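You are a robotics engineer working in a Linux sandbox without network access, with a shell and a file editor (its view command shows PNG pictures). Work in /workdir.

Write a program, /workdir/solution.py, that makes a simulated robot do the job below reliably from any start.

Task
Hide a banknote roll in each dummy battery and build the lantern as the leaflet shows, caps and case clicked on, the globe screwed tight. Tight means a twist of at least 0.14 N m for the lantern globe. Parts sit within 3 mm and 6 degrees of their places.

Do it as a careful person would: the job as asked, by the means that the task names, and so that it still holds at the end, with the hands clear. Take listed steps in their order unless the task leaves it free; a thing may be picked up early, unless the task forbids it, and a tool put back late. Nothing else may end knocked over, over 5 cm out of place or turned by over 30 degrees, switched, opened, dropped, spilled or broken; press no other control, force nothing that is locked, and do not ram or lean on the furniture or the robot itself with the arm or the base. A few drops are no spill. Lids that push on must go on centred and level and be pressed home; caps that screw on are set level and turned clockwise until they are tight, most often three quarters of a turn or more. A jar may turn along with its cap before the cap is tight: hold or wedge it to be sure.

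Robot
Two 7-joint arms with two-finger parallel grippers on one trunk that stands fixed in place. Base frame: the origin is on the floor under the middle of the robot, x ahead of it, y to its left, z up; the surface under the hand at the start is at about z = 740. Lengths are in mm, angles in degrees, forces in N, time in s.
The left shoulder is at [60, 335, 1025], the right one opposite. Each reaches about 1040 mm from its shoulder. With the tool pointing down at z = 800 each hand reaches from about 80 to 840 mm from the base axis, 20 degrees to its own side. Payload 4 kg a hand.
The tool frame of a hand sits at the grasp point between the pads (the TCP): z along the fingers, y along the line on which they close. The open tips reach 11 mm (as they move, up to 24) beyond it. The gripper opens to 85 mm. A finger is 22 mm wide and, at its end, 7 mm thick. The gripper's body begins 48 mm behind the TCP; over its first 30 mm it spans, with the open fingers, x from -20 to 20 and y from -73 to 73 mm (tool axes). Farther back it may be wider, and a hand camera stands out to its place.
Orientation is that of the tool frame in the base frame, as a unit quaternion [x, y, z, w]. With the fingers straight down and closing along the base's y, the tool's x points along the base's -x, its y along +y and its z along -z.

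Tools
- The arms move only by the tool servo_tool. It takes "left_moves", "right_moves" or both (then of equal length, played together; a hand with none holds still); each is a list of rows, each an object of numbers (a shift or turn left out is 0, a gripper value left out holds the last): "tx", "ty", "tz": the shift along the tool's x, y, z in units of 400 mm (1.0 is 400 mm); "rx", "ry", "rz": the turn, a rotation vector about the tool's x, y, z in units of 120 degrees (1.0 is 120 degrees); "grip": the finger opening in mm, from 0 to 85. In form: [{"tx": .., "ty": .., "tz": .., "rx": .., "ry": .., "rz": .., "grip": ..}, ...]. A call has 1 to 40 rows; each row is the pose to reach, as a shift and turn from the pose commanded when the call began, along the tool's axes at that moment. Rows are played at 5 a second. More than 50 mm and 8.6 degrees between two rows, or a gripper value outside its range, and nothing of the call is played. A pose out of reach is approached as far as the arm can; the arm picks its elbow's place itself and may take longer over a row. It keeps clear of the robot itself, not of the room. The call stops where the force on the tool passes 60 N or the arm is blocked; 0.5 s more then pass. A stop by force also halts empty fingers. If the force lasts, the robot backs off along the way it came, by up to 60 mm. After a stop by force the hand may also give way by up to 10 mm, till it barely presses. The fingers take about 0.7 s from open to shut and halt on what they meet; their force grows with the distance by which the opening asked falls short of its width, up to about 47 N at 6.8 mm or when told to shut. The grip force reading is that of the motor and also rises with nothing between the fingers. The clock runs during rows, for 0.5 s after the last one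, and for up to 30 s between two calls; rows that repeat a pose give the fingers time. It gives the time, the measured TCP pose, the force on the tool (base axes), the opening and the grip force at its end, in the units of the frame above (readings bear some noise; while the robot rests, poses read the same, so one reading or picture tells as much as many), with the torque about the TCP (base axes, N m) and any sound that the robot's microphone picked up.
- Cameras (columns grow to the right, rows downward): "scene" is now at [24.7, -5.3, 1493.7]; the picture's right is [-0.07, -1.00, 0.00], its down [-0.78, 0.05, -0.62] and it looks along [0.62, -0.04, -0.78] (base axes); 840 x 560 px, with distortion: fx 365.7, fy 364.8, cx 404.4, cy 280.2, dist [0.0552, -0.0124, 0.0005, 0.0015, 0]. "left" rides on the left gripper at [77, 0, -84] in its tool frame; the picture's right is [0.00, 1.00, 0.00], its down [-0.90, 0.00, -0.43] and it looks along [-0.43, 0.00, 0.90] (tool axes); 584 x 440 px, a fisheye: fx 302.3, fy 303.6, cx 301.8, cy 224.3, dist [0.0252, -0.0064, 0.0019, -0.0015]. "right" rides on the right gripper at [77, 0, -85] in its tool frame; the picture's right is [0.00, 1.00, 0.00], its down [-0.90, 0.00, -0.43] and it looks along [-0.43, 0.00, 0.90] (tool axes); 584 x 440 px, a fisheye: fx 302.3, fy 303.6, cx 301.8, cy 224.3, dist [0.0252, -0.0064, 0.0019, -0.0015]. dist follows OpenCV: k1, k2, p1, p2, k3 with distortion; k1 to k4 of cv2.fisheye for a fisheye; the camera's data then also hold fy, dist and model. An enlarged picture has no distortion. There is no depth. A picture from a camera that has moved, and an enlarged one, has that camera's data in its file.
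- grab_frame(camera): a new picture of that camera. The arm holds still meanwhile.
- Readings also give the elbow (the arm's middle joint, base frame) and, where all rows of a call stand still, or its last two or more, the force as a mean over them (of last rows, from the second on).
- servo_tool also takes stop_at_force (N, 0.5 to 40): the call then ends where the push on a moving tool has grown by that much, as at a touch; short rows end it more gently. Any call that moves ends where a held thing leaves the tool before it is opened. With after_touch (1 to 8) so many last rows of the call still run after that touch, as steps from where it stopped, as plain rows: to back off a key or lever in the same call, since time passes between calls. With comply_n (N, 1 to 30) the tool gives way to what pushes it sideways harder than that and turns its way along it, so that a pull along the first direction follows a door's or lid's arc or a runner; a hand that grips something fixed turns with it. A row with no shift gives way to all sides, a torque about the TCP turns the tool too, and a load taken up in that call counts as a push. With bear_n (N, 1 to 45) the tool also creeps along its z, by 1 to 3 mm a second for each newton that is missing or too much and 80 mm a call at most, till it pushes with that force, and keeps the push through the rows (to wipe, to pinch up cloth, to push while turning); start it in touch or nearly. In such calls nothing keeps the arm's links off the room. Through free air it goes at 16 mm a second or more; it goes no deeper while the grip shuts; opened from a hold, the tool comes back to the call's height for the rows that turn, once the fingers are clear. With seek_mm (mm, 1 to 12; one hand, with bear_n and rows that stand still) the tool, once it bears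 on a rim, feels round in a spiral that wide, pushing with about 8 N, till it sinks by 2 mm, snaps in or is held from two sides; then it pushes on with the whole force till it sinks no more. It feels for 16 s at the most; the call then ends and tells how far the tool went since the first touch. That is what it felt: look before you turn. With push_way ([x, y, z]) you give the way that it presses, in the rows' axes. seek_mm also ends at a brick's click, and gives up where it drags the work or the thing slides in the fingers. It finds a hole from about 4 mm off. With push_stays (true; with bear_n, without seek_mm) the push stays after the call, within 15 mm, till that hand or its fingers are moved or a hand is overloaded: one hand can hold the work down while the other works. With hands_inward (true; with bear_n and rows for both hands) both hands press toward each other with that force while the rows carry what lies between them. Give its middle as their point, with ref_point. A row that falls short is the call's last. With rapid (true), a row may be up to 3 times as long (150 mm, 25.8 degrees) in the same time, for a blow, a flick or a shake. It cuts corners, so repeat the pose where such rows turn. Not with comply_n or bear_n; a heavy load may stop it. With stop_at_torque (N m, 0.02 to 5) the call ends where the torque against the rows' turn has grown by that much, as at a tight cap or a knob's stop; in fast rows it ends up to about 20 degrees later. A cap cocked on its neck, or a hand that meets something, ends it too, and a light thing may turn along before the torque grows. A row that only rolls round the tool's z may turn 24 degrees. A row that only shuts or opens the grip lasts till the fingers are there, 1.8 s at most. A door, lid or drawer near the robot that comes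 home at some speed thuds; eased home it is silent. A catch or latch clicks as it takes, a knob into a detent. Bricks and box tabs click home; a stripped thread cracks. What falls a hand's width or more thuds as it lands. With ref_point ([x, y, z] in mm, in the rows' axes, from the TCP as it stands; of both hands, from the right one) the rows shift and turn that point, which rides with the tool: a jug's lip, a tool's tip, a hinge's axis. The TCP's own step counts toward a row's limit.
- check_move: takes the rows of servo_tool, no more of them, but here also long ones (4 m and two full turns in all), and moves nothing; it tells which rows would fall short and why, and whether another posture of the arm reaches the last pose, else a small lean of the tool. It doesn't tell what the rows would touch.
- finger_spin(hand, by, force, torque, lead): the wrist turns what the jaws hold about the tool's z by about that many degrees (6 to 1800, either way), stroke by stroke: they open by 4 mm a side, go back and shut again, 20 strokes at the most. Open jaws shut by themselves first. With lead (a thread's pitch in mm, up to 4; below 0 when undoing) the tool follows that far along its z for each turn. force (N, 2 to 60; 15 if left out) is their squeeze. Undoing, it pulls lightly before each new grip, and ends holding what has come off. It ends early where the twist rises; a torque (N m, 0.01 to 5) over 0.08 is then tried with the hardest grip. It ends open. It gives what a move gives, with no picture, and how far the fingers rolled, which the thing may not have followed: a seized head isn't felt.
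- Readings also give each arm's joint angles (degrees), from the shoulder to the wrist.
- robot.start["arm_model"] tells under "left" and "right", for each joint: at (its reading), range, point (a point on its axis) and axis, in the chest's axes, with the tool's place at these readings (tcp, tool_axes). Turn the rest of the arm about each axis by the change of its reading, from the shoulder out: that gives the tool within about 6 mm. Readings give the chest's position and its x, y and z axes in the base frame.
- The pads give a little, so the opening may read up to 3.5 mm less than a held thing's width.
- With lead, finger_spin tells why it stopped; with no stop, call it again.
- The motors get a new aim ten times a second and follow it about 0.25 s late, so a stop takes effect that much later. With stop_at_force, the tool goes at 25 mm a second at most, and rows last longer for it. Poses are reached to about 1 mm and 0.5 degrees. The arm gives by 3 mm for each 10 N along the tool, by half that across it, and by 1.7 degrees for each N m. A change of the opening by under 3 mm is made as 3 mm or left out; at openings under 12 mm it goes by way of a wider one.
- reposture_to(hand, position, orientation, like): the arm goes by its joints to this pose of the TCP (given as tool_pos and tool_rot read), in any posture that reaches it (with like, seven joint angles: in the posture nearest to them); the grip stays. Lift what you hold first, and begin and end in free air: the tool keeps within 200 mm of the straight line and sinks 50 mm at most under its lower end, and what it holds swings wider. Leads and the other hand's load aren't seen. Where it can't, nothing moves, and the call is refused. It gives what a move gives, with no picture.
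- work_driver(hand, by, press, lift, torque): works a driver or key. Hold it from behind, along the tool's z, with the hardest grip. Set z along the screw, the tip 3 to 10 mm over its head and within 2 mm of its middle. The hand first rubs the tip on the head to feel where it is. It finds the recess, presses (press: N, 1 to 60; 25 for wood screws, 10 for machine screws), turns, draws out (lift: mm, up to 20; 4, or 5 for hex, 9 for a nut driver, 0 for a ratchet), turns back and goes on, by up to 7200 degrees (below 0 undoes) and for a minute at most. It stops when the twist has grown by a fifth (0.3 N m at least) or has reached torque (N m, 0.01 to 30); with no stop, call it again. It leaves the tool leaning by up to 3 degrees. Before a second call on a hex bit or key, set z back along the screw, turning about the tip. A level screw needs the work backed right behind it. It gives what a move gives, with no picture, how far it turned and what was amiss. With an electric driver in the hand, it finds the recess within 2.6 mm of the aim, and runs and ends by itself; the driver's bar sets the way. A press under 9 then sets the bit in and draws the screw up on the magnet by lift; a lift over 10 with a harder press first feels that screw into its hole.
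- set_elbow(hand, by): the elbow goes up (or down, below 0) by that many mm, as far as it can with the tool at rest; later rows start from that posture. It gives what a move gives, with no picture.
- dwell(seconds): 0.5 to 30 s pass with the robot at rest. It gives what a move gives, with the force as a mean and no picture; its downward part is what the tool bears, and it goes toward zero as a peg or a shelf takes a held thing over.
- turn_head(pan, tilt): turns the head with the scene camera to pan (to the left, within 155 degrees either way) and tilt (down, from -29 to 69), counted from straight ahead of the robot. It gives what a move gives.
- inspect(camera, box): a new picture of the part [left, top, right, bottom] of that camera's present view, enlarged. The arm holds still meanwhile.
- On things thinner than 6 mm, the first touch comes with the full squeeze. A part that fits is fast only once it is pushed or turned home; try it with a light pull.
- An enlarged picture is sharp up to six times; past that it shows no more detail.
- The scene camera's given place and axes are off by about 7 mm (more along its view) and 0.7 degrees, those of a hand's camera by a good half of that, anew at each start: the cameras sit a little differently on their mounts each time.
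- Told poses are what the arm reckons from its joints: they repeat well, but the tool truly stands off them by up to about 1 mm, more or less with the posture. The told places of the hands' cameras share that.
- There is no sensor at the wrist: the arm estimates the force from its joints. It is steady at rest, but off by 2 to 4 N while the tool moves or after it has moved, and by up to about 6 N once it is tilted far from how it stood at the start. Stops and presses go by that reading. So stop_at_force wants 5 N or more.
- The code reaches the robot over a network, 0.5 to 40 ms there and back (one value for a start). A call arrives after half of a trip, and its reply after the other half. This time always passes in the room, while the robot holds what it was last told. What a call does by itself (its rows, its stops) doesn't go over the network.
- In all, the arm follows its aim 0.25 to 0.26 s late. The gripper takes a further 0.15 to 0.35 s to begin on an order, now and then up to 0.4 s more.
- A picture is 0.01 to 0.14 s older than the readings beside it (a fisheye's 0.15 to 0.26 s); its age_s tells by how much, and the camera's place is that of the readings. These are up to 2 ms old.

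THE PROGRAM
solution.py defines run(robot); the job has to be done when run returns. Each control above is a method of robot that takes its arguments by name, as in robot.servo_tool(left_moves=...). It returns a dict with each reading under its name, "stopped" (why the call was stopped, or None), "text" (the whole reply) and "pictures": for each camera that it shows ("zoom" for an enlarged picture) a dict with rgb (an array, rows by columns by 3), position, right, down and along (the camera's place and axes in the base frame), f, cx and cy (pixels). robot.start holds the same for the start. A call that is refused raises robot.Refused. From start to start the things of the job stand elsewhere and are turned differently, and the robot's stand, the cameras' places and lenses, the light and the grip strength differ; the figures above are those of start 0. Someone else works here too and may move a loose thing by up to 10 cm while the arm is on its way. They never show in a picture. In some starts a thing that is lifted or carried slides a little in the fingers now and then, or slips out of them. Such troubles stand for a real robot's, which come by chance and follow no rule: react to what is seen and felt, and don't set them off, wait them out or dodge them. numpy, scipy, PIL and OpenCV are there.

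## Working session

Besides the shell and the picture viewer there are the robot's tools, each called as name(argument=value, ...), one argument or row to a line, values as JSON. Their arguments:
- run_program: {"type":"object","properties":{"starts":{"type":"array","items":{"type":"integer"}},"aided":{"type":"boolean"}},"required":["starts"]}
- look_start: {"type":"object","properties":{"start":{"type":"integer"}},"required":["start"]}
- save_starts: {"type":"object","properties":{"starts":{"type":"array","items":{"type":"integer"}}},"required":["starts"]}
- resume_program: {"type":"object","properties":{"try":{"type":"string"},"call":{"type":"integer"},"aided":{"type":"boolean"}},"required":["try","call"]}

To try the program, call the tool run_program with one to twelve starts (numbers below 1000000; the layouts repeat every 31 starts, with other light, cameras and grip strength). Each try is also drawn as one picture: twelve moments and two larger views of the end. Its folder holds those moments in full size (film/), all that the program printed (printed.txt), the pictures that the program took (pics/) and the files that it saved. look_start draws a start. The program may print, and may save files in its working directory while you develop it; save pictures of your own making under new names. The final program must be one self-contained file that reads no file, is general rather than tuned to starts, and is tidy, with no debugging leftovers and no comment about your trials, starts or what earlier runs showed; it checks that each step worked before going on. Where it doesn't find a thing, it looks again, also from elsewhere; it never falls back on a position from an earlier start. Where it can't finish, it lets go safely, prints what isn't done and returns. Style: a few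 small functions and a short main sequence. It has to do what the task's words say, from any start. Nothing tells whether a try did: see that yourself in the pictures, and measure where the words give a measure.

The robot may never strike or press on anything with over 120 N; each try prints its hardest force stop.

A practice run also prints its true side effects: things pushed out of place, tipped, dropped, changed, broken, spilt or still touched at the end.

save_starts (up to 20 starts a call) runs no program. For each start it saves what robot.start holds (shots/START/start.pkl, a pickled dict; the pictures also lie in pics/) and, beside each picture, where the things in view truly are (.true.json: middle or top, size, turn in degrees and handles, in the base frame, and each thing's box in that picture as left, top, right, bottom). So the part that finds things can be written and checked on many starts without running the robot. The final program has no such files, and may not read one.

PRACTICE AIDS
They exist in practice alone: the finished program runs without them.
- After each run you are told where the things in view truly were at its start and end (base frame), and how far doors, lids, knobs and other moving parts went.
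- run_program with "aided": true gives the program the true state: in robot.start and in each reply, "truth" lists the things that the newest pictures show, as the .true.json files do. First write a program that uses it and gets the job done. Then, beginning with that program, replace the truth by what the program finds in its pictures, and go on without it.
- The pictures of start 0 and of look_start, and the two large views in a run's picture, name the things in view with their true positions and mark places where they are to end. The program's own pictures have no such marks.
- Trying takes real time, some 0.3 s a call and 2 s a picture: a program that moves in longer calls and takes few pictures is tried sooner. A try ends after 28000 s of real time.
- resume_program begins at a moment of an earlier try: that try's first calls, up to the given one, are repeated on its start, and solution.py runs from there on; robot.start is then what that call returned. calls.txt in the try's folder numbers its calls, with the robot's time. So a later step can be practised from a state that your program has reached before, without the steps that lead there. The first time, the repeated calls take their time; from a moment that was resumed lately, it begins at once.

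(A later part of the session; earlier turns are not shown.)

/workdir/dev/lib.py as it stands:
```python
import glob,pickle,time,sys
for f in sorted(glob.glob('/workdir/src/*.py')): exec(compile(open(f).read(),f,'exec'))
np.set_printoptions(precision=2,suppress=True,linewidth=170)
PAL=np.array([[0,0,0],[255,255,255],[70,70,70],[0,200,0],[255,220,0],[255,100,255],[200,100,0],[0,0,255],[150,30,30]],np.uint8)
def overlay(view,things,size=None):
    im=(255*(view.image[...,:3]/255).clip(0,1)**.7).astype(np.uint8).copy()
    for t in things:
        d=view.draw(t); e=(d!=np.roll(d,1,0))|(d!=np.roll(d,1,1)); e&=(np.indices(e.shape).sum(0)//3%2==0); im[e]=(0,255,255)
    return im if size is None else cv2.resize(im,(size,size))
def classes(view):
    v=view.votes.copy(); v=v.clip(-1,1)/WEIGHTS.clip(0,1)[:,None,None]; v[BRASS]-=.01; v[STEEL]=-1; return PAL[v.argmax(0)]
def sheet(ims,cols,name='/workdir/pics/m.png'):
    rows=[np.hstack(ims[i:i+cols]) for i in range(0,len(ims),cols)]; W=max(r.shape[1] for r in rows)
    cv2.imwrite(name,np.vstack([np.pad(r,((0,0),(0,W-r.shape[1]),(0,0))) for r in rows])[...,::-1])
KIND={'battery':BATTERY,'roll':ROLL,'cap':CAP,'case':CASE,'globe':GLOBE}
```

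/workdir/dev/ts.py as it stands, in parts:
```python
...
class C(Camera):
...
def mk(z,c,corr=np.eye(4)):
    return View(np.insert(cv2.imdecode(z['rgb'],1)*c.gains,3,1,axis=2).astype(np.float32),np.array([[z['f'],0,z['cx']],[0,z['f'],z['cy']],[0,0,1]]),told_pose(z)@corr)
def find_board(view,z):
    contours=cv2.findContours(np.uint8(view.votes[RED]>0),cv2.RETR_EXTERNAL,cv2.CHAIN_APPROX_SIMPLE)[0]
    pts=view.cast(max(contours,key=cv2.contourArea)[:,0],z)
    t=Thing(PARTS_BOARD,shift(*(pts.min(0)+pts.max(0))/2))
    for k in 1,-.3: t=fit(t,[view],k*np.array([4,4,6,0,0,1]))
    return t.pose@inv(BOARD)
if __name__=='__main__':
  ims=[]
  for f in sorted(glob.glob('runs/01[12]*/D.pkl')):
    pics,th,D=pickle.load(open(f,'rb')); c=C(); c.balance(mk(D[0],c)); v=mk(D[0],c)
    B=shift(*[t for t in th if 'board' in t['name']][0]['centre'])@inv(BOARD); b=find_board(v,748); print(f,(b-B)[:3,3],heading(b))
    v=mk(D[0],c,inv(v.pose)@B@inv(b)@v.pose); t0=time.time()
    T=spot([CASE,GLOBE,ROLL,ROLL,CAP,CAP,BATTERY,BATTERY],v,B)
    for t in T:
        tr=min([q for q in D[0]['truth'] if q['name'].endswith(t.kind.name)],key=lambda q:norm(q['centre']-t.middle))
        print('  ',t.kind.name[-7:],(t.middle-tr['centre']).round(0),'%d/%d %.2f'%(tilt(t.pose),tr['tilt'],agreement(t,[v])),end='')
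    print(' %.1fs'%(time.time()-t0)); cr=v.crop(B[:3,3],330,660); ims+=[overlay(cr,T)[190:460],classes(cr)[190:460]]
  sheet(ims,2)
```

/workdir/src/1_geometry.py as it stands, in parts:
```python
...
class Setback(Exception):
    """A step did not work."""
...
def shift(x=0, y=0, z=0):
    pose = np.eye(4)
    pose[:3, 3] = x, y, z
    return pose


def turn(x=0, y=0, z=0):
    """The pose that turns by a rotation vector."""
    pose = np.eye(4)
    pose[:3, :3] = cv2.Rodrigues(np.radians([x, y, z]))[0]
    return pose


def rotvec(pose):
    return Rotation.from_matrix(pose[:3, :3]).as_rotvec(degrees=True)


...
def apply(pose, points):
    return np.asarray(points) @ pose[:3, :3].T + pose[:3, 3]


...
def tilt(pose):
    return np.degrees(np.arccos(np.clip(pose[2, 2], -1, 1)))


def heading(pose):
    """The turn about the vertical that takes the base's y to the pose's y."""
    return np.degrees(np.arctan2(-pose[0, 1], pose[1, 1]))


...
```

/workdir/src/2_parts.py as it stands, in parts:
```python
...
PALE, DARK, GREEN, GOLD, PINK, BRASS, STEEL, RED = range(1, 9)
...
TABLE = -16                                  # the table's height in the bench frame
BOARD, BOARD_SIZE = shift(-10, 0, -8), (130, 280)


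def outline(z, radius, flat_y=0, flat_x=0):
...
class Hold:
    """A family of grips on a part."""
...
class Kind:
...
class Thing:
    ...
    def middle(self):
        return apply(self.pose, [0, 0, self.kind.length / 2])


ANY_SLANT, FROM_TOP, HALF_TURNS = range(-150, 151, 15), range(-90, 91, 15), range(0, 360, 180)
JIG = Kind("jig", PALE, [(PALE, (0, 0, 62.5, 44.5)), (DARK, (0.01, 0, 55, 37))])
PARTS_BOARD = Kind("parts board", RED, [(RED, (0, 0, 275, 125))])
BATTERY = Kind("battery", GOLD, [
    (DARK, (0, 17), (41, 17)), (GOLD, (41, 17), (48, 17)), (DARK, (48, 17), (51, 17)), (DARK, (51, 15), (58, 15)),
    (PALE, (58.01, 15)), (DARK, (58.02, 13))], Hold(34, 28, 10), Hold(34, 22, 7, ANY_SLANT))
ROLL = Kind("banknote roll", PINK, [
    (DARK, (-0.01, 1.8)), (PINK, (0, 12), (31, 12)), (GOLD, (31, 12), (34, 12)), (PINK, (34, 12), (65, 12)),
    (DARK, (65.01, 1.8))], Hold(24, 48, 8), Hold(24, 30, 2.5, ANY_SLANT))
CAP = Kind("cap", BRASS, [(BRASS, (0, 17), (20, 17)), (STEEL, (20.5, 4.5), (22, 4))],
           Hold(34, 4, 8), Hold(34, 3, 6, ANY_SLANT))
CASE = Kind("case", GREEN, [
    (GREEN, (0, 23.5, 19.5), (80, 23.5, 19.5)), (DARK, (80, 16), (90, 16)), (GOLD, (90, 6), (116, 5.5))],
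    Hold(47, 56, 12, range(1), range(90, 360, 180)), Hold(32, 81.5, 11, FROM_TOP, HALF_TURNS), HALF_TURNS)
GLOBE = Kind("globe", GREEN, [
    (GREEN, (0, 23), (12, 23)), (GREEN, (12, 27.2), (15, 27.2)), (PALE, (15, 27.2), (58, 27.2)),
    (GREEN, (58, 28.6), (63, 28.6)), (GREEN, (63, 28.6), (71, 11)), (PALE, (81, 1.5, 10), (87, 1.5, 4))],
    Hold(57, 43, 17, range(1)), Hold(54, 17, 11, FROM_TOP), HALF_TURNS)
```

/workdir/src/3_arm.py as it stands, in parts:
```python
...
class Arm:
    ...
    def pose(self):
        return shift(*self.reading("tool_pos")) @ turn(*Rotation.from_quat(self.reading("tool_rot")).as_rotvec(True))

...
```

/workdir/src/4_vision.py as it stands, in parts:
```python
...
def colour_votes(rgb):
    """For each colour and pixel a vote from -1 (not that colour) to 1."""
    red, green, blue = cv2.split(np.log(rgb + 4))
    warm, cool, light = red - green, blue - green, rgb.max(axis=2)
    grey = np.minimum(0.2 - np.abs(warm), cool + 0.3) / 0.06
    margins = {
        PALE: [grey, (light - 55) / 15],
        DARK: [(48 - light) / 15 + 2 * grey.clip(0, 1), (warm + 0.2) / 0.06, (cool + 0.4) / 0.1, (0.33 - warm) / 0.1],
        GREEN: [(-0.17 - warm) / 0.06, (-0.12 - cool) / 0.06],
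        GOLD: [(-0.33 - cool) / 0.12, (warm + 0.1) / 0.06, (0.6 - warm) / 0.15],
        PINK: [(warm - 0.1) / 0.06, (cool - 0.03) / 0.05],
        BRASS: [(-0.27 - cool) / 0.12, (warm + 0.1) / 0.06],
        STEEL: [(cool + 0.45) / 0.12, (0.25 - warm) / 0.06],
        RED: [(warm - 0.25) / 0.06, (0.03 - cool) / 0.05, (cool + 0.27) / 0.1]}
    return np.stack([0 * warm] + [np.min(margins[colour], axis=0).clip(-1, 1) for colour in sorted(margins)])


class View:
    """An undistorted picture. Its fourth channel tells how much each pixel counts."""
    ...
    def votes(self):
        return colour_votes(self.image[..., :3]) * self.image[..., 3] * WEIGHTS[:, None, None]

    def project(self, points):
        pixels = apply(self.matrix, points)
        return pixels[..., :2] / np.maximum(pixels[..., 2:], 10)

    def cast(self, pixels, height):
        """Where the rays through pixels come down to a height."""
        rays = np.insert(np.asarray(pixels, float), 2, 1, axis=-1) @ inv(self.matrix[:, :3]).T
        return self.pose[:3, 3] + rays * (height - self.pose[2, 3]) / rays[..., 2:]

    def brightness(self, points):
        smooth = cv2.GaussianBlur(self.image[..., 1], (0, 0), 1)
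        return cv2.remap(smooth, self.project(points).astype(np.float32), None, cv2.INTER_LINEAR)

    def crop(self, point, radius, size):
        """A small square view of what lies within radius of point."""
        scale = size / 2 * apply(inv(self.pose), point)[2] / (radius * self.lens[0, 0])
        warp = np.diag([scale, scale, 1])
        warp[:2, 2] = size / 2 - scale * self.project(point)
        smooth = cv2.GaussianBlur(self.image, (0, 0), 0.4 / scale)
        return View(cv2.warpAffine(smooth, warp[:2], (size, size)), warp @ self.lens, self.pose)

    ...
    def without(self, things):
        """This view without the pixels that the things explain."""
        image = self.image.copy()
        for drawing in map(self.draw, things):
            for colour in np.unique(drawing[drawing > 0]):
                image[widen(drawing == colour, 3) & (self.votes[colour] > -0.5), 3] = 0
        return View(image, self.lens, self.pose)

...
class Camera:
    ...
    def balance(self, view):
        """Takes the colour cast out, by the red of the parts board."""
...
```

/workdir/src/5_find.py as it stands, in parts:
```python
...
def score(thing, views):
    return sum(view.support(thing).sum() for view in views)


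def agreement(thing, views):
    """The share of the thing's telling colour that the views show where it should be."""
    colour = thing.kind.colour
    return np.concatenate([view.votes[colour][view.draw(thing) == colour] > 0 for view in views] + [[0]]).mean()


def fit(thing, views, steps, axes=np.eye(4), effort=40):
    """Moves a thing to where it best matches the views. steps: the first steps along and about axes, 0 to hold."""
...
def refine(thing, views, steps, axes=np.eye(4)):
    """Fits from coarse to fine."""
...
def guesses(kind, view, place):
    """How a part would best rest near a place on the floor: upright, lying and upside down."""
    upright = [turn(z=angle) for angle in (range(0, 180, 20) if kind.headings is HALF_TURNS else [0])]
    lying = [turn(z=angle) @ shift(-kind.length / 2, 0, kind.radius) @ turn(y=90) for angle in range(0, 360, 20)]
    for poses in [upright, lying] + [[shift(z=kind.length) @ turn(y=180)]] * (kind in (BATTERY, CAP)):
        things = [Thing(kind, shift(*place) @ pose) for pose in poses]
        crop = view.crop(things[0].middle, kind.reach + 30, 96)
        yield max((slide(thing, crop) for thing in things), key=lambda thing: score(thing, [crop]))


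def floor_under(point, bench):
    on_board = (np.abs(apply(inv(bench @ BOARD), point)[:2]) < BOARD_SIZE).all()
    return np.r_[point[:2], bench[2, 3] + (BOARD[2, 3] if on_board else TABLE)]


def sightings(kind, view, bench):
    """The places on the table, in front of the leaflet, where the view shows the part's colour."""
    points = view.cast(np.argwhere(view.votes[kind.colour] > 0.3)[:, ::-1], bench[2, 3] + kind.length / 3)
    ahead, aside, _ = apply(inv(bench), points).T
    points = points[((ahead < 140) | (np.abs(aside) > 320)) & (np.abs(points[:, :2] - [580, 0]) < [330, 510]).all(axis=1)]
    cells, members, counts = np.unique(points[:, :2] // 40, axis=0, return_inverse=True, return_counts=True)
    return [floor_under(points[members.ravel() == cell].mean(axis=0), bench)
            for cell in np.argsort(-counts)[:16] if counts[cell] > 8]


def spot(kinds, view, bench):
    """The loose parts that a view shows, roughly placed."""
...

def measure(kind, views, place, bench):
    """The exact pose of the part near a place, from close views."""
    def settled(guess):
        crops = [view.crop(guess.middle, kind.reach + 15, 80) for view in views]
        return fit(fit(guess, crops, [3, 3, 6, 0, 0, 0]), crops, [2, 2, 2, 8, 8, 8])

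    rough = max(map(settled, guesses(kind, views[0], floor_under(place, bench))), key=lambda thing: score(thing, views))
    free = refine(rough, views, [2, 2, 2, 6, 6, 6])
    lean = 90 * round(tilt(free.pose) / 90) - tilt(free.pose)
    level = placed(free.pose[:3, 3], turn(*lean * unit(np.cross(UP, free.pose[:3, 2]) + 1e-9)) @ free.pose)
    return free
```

View /workdir/pics/m.png

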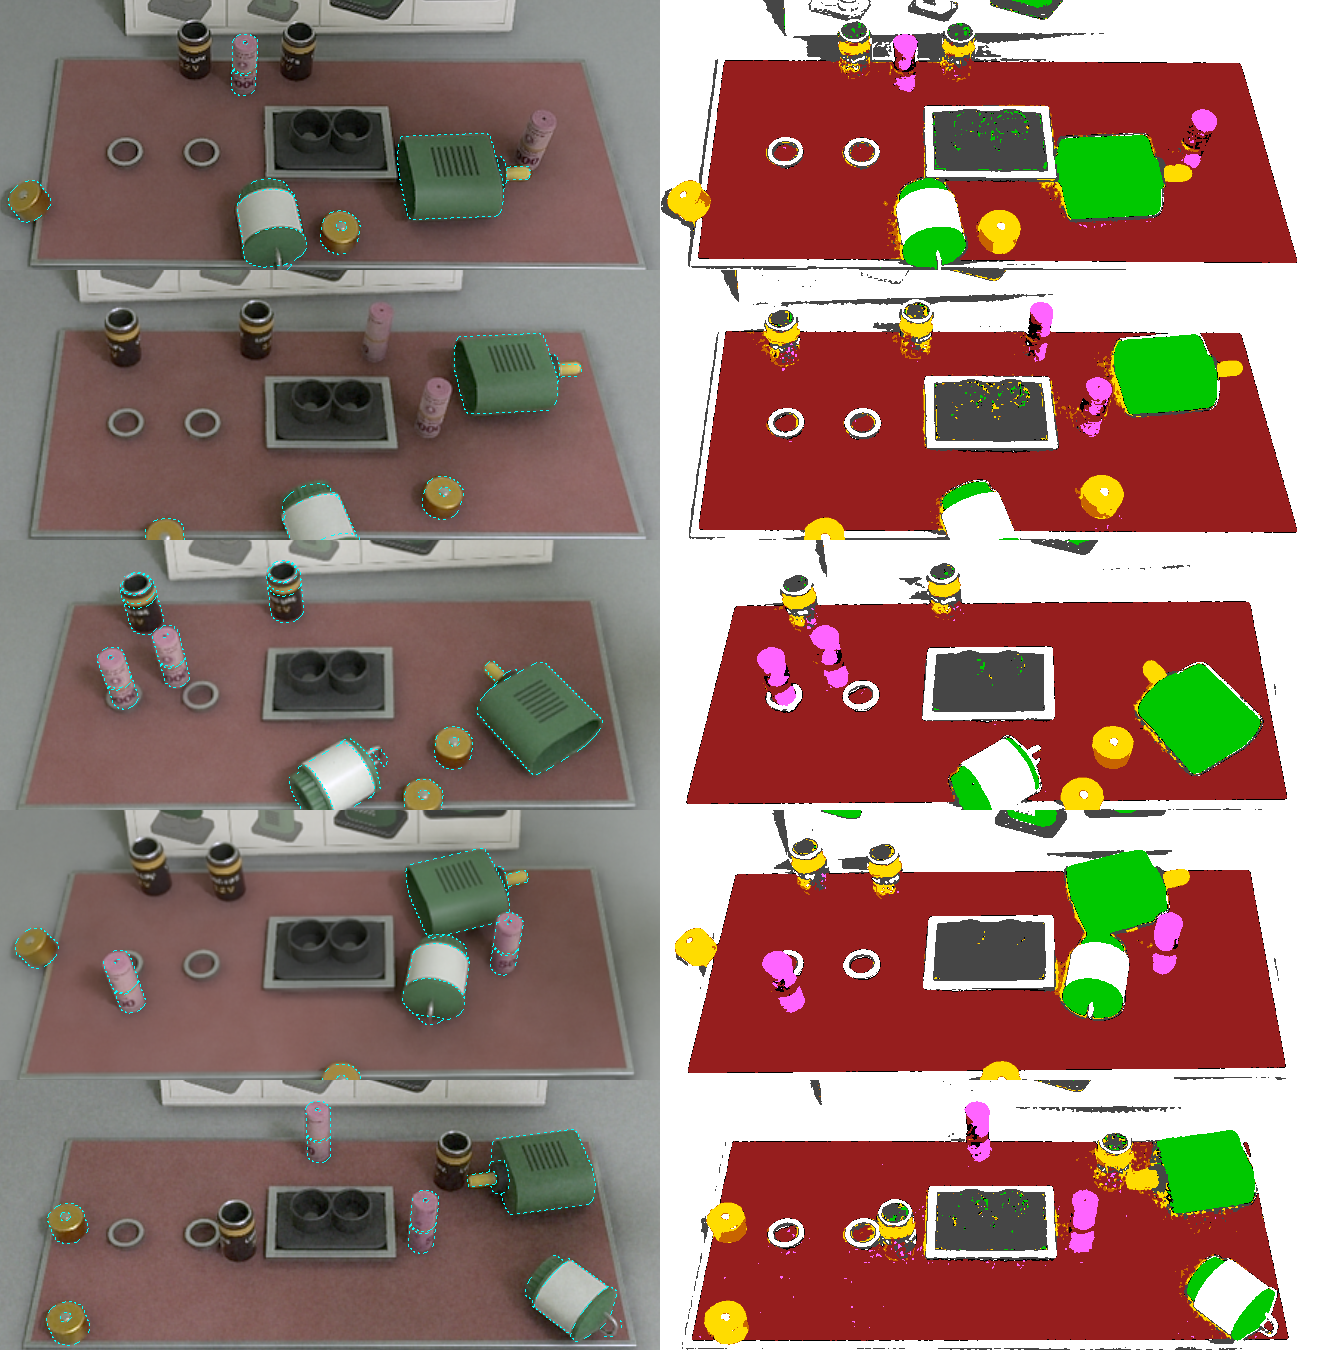

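```bash
cd /workdir && python3 - <<'E'
s=open('src/2_parts.py').read()
s=s.replace("(0, 0, 275, 125)","(0, 0, 273.5, 123.5)")
a=s.index('ROLL = Kind'); b=s.index('CAP = Kind')
s=s[:a]+'''ROLL = Kind("banknote roll", PINK, [(DARK, (-0.01, 1.8)), (PINK, (0, 12), (65, 12)), (DARK, (65.01, 1.8))],
            Hold(24, 48, 8), Hold(24, 30, 2.5, ANY_SLANT))
'''+s[b:]
s=s.replace('PARTS_BOARD =','SOCKETS = Kind("sockets", DARK, [(DARK, (0, 20, 20), (26, 20, 20))])\nPARTS_BOARD =')
open('src/2_parts.py','w').write(s)
s=open('src/4_vision.py').read()
s=s.replace("DARK: [(48 - light) / 15 + 2 * grey.clip(0, 1), (warm + 0.2) / 0.06, (cool + 0.4) / 0.1, (0.33 - warm) / 0.1],","DARK: [(46 - light) / 12 + 2 * grey.clip(0, 1), (warm + 0.22) / 0.06],")
s=s.replace("PINK: [(warm - 0.1) / 0.06, (cool - 0.03) / 0.05],","PINK: [(warm - 0.1) / 0.06, (cool - 0.25 * warm + 0.1) / 0.05, (light - 35) / 10],")
s=s.replace("(0.6 - warm) / 0.15],","(0.6 - warm) / 0.15, (light - 35) / 10],").replace("BRASS: [(-0.27 - cool) / 0.12, (warm + 0.1) / 0.06],","BRASS: [(-0.3 - cool) / 0.12, (warm + 0.1) / 0.06, (light - 25) / 10],")
open('src/4_vision.py','w').write(s)
s=open('src/5_find.py').read()
s=s.replace("kind.reach + 30, 96","kind.reach + 30, 72").replace("[:16] if","[:10] if")
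s=s[:s.index('def measure')]+'''def gap(pose, other):
    """The distance and the angle between the axes of two poses."""
    return norm(pose[:3, 3] - other[:3, 3]), tilt(inv(pose) @ other)


def measure(kind, views, place, bench):
    """The exact pose of the part near a place, from close views."""
    def freed(guess):
        crops = [view.crop(guess.middle, kind.reach + 15, 80) for view in views]
        return guess, fit(fit(guess, crops, [3, 3, 6, 0, 0, 0]), crops, [2, 2, 2, 8, 8, 8])

    pairs = map(freed, guesses(kind, views[0], floor_under(place, bench)))
    level, free = max(pairs, key=lambda pair: score(pair[1], views))
    free = refine(free, views, [2, 2, 2, 6, 6, 6])
    level = shift(*floor_under(free.middle, bench) - [*level.middle[:2], floor_under(place, bench)[2]]) @ level.pose
    level = refine(Thing(kind, level), views, [2, 2, 0, 0, 0, 6])
    thing = level if norm(level.middle - free.middle) < 5 and gap(level.pose, free.pose)[1] < 9 else free
    if kind is ROLL and tilt(thing.pose) > 90:
        thing.pose = thing.pose @ shift(z=kind.length) @ turn(y=180)
    return thing


def find_board(view, height):
    """The rough pose of the bench, from the red board."""
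    patches = cv2.findContours(np.uint8(view.votes[RED] > 0), cv2.RETR_EXTERNAL, cv2.CHAIN_APPROX_SIMPLE)[0]
    edge = view.cast(max(patches, key=cv2.contourArea)[:, 0], height)
    board = Thing(PARTS_BOARD, shift(*(edge.min(axis=0) + edge.max(axis=0)) / 2))
    for scale in 1, -0.3:
        board = fit(board, [view], scale * np.array([4, 4, 6, 0, 0, 1]))
    if agreement(board, [view]) < 0.5:
        raise Setback("the parts board is not in sight")
    return board.pose @ inv(BOARD)


def find_leaflet(view, bench):
    """The pose of the leaflet's lower edge: the first bright line behind the board."""
    def contrast(edge):
        strip = np.array([[[x, y, 0] for y in range(-160, 161, 8)] for x in (-3, 6)])
        return np.diff(view.brightness(apply(edge, strip)), axis=0).mean() - 0.2 * edge[0, 3]

    return max((bench @ shift(x, 0, TABLE) @ turn(z=angle) for x in range(134, 230, 2) for angle in range(-8, 9)),
               key=contrast)


def rim_pixels(view, bench):
    """Pixels on the middle line of the jig's rim."""
    jig = fit(Thing(JIG, bench), [view.crop(bench[:3, 3], 100, 60)], [4, 4, 0, 0, 0, 2])
    jig = fit(jig, [view.crop(jig.middle, 90, 200)], [2, 2, 4, 0, 0, 1])
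    across = np.arange(-70, 71) / 10
    side = np.array([[[x, y, 0] for x in across] for y in range(-30, 31, 4)])
    points = np.vstack([apply(jig.pose @ turn(z=90 * i) @ shift(JIG_RIM[i % 2]), side) for i in range(4)])
    slopes = np.gradient(cv2.blur(view.brightness(points), (5, 1)), axis=1)
    bands = slopes[:, :-75].clip(0) * -slopes[:, 75:]
    rows = np.flatnonzero(bands.max(axis=1) > 0.3 * np.median(bands.max(axis=1)))
    first = bands[rows].argmax(axis=1)
    return view.project(points[rows, first] / 2 + points[rows, first + 75] / 2)


def calibrate(views, bench):
    """The error of a hand's camera and the exact pose of the bench, from views of the jig from several sides."""
    rims = [rim_pixels(view, bench) for view in views]

    def poses(x):
        return shift(*x[:3]) @ turn(*x[3:6]), bench @ shift(*x[6:9]) @ turn(z=x[9])

    def misses(x):
        error, jig = poses(x)
        points = [View(view.image, view.lens, inv(jig) @ view.pose @ error).cast(rim, 0) for view, rim in zip(views, rims)]
        return np.r_[(np.abs(np.vstack(points)[:, :2]) - JIG_RIM).max(axis=1), x[:3] / 4, x[3:6] * 2, x[8] * 4]

    result = least_squares(misses, least_squares(misses, np.zeros(10)).x, loss="soft_l1", f_scale=0.5)
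    if np.median(np.abs(result.fun)) > 1:
        raise Setback("the views of the jig do not agree")
    return poses(result.x)

'''
open('src/5_find.py','w').write(s)
s=open('src/2_parts.py').read()
s=s.replace("(130, 280)\n","(130, 280)\nJIG_RIM = 40.75, 58.75\n",1)
open('src/2_parts.py','w').write(s)
s=open('dev/ts.py').read()
s=s[:s.index('def find_board')]+'''if __name__=='__main__':
  ims=[]
  for f in sorted(glob.glob('runs/01[12]*/D.pkl')):
    pics,th,D=pickle.load(open(f,'rb')); c=C(); c.balance(mk(D[0],c)); v=mk(D[1],c)
    B=shift(*[t for t in th if 'board' in t['name']][0]['centre'])@inv(BOARD); b=find_board(v,748); print(f,(b-B)[:3,3],heading(b))
    v=mk(D[1],c,inv(v.pose)@B@inv(b)@v.pose); t0=time.time(); L=find_leaflet(v,B); print('leaflet',(L-B)[0,3],heading(L))
    T=spot([CASE,GLOBE,ROLL,ROLL,CAP,CAP,BATTERY,BATTERY],v.without([Thing(JIG,B),Thing(SOCKETS,B)]),B); print(' %.1fs'%(time.time()-t0))
    cams={};corr={}
    for h in('left','right'):
        Z=[z for z in D if z['tag']=='jig' and z['cam']==h]; cams[h]=C(); cams[h].balance(mk(Z[0],cams[h]))
        corr[h],j=calibrate([mk(z,cams[h]) for z in Z],B@shift(3,-4)); print(h,corr[h][:3,3],rotvec(corr[h]),(j-B)[:3,3],'%.2f'%heading(j))
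    for t in T:
        tr=min([q for q in D[0]['truth'] if q['name'].endswith(t.kind.name)],key=lambda q:norm(q['centre']-t.middle))
        print('  ',t.kind.name[-4:],(t.middle-tr['centre']).round(0),'%d %.2f'%(tilt(t.pose),agreement(t,[v])),end='')
        Z=[z for z in D if z['tag'] in KIND and norm(z['at']-t.middle)<20]
        if len(Z)==2:
            V=[mk(z,cams[z['cam']],corr[z['cam']]) for z in Z]; m=measure(t.kind,V,t.middle,B)
            print(' |',(m.middle-tr['centre']).round(1),'%d/%d %.2f'%(tilt(m.pose),tr['tilt'],agreement(m,V)),end='')
        print()
'''
open('dev/ts.py','w').write(s)
E
python3 dev/ts.py
```

```text
runs/011_start2/D.pkl [  5.49 -21.79 -15.12] -0.5855836255898077
leaflet 164.0 1.0
 8.1s
left [-0.    1.01  2.7 ] [-0.2  -0.34  0.99] [0.57 1.12 0.29] -1.29
right [ 1.74  0.32 -4.38] [-0.07 -0.05 -0.01] [ 0.55  0.17 -0.07] -0.18
   case [1. 2. 0.] 90 0.94 | [-0.6  0.1  0.5] 90/90 0.90
   lobe [-0.  1.  1.] 90 0.91 | [48.6 20.9  0.6] 90/88 0.92
   roll [1. 1. 1.] 0 0.73 | [ 0.2 -0.   0.5] 0/0 0.86
   roll [-1. -0.  1.] 0 0.60 | [ 0.7 -0.6  0.5] 0/0 0.83
   cap [ 0.  1. -0.] 0 0.97 | [ 0.3 -0.1  0. ] 0/0 0.98
   cap [-0.  2.  0.] 90 0.93 | [-0.1  0.6 -2.2] 24/23 0.92
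   tery [3. 0. 0.] 0 0.90 | [ 0.3 -0.2  0. ] 0/0 0.37
   tery [2. 1. 0.] 0 0.90 | [ 0.5 -0.4  0. ] 0/0 0.62
runs/011_start5/D.pkl [-4.44 -8.31 -9.98] -0.3252941075386875
leaflet 176.0 3.0000000000000004
 8.0s
left [ 1.15 -2.68 -0.14] [-0.12 -0.08  2.18] [ 0.48  0.51 -0.2 ] -2.22
right [-5.3  -0.46  1.87] [-0.05 -0.15 -0.15] [ 0.56 -1.16 -1.42] 0.00
   case [0. 0. 0.] 90 0.94 | [-0.3 -1.3  0.5] 90/90 0.90
   lobe [-1. -2. -3.] 90 0.71 | [ 0.4 -1.4 -1.3] 100/102 0.94
   roll [-0. -0.  1.] 0 0.73 | [ 0.2 -1.   0.5] 0/0 0.88
   roll [-0. -1.  1.] 0 0.70 | [ 0.8 -1.1  0.5] 0/0 0.86
   cap [-0. -0.  0.] 0 0.98 | [ 0.6 -0.7  0. ] 0/0 0.96
   cap [1. 2. 1.] 90 0.87 | [-0.5  0.4 -1.2] 11/22 0.90
   tery [1. 1. 0.] 0 0.93 | [-2.2  1.4  0. ] 0/0 0.61
   tery [1. 1. 0.] 0 0.95 | [ 0.5 -0.9  0. ] 0/0 0.88
runs/012_start12/D.pkl [-13.29  -9.12  -3.47] 0.5205544953590698
leaflet 164.0 3.0000000000000004
 5.8s
left [-4.52 -0.86  0.33] [ 0.17 -0.28 -0.15] [ 0.25 -1.53  0.16] 0.51
right [-1.6   2.35  1.04] [0.04 0.11 0.06] [ 0.26 -0.05  0.4 ] -0.42
   case [-0. -1.  0.] 90 0.95 | [-0.4 -0.8  0.5] 90/90 0.89
   lobe [ 3.  2. -7.] 90 0.85 | [-1.3 -2.2  0.6] 90/88 0.90
   roll [0. 2. 1.] 0 0.87 | [ 0.3 -1.3  0.5] 0/0 0.90
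   roll [-0.  2.  1.] 0 0.85 | [ 0.  -2.1  0.5] 0/0 0.89
   cap [0. 1. 0.] 0 0.98 | [ 0.8 -0.2  0. ] 0/0 0.94
   cap [0. 1. 0.] 0 0.99 | [ 0.3 -0.8  0. ] 0/0 0.96
   tery [0. 2. 0.] 0 0.91 | [ 0.5 -1.1  0. ] 0/0 0.56
   tery [0. 1. 0.] 0 0.91 | [ 1.  -0.5  0. ] 0/0 0.59
runs/012_start19/D.pkl [-4.57  3.6   3.48] 0.6755573633652262
leaflet 150.0 1.0
 5.5s
left [ 1.71 -1.19 -4.09] [-0.04 -0.41  0.44] [ 0.29 -0.1  -0.02] -0.50
right [ 2.37  3.95 -3.  ] [0.19 0.26 0.03] [ 0.49 -0.32  0.02] 0.31
   case [0. 1. 0.] 90 0.94 | [0.3 0.7 0.5] 90/90 0.90
   lobe [-1.  0.  1.] 90 0.89 | [ 1.1 -0.3  0.6] 90/88 0.88
   roll [-0.  1.  1.] 0 0.89 | [-0.3 -0.1  0.5] 0/0 0.89
   roll [-0. -0.  1.] 0 0.89 | [0.4 0.3 0.5] 0/0 0.80
   cap [-0.  1. -5.] 0 0.81 | [-0.1  0.3  0.9] 19/18 0.95
   cap [-2. -1.  2.] 90 0.93 | [-0.5  0.2  1.8] 17/18 0.95
   tery [2. 1. 0.] 0 0.95 | [-0.4  0.7  0. ] 0/0 0.86
   tery [2. 1. 0.] 0 0.95 | [-0.2  0.7  0. ] 0/0 0.58
runs/012_start8/D.pkl [13.51  7.75 -2.66] 0.007808826679753425
leaflet 178.0 -0.0
 7.3s
left [0.97 1.33 0.71] [-0.43 -0.05  0.16] [ 0.68  0.8  -0.2 ] -0.30
right [ -1.26   1.64 -12.07] [-0.5   0.32 -0.09] [ 0.54 -0.04  1.66] 0.08
   case [-0.  1.  0.] 90 0.92 | [ 0.5 -0.1  0.5] 90/90 0.90
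   lobe [-1. -1.  1.] 90 0.87 | [1.3 0.7 0.6] 90/88 0.93
   roll [-1. -1.  1.] 0 0.87 | [0.5 0.3 0.5] 0/0 0.81
   roll [ 9. -0. -7.] 0 0.83 | [0.1 0.1 0.5] 0/0 0.88
   cap [-1. -0.  0.] 0 0.97 | [0.2 0.8 0. ] 0/0 0.93
   cap [1. 1. 0.] 0 0.96 | [ 0.5 -0.2  0. ] 0/0 0.97
   tery [ 2. -1.  0.] 0 0.91 | [0.1 0.1 0. ] 0/0 0.56
   tery [ 1. -1.  0.] 0 0.90 | [0.7 1.  0. ] 0/0 0.80
```

```bash
cd /workdir && cat > /tmp/t.py <<'E'
__name__='x'
exec(open('/workdir/dev/ts.py').read())
ims=[]
for f,h in (('011_start5','left'),('012_start8','right')):
    pics,th,D=pickle.load(open(f'runs/{f}/D.pkl','rb')); B=shift(*[t for t in th if 'board' in t['name']][0]['centre'])@inv(BOARD)
    Z=[z for z in D if z['tag']=='jig' and z['cam']==h]; c=C(); c.balance(mk(Z[0],c)); V=[mk(z,c) for z in Z]
    e,j=calibrate(V,B)
    for v in V:
        r=rim_pixels(v,B); p=View(v.image,v.lens,inv(j)@v.pose@e).cast(r,0); m=(np.abs(p[:,:2])-JIG_RIM).max(1)
        print(v.pose[:3,3]-B[:3,3],len(r),m[::4].round(1))
        im=overlay(v,[])
        for q in r: cv2.circle(im,tuple(q.round().astype(int)),2,(255,0,0),-1)
        ims.append(cv2.resize(im,(400,400)))
sheet(ims,3)
E
python3 /tmp/t.py
```

```text
[-13.8 -29.5 221.6] 64 [ 0.5  0.4  0.3  0.3 -0.1  0.1  0.1  0.2 -0.1 -0.2 -0.2 -0.3  0.2  0.2  0.2  0. ]
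[-51.8  36.5 213.5] 64 [-0.3 -0.3 -0.3 -0.2 -0.4 -0.3 -0.4 -0.4  0.2  0.3  0.4  0.3 -0.1  0.1  0.2  0.2]
[ 17.6  26.5 219.1] 64 [-0.1 -0.1 -0.1 -0.1  0.2  0.3  0.3  0.2 -0.2 -0.2 -0.1 -0.1 -0.5 -0.3 -0.2 -0.2]
[-14.7  30.  218.7] 64 [ 0.2  0.3  0.3  0.3 -0.1 -0.   0.  -0.1 -0.2 -0.1 -0.1  0.   0.1  0.2  0.3  0.4]
[-51.9 -37.1 212.5] 64 [ 0.   0.  -0.  -0.1  0.3  0.5  0.4  0.4  0.1  0.1  0.1  0.  -0.4 -0.4 -0.4 -0.5]
[ 17.9 -25.9 219.3] 64 [-0.2 -0.3 -0.2 -0.2 -0.3 -0.2 -0.4 -0.4  0.1  0.1  0.  -0.1  0.   0.1  0.1  0. ]
```

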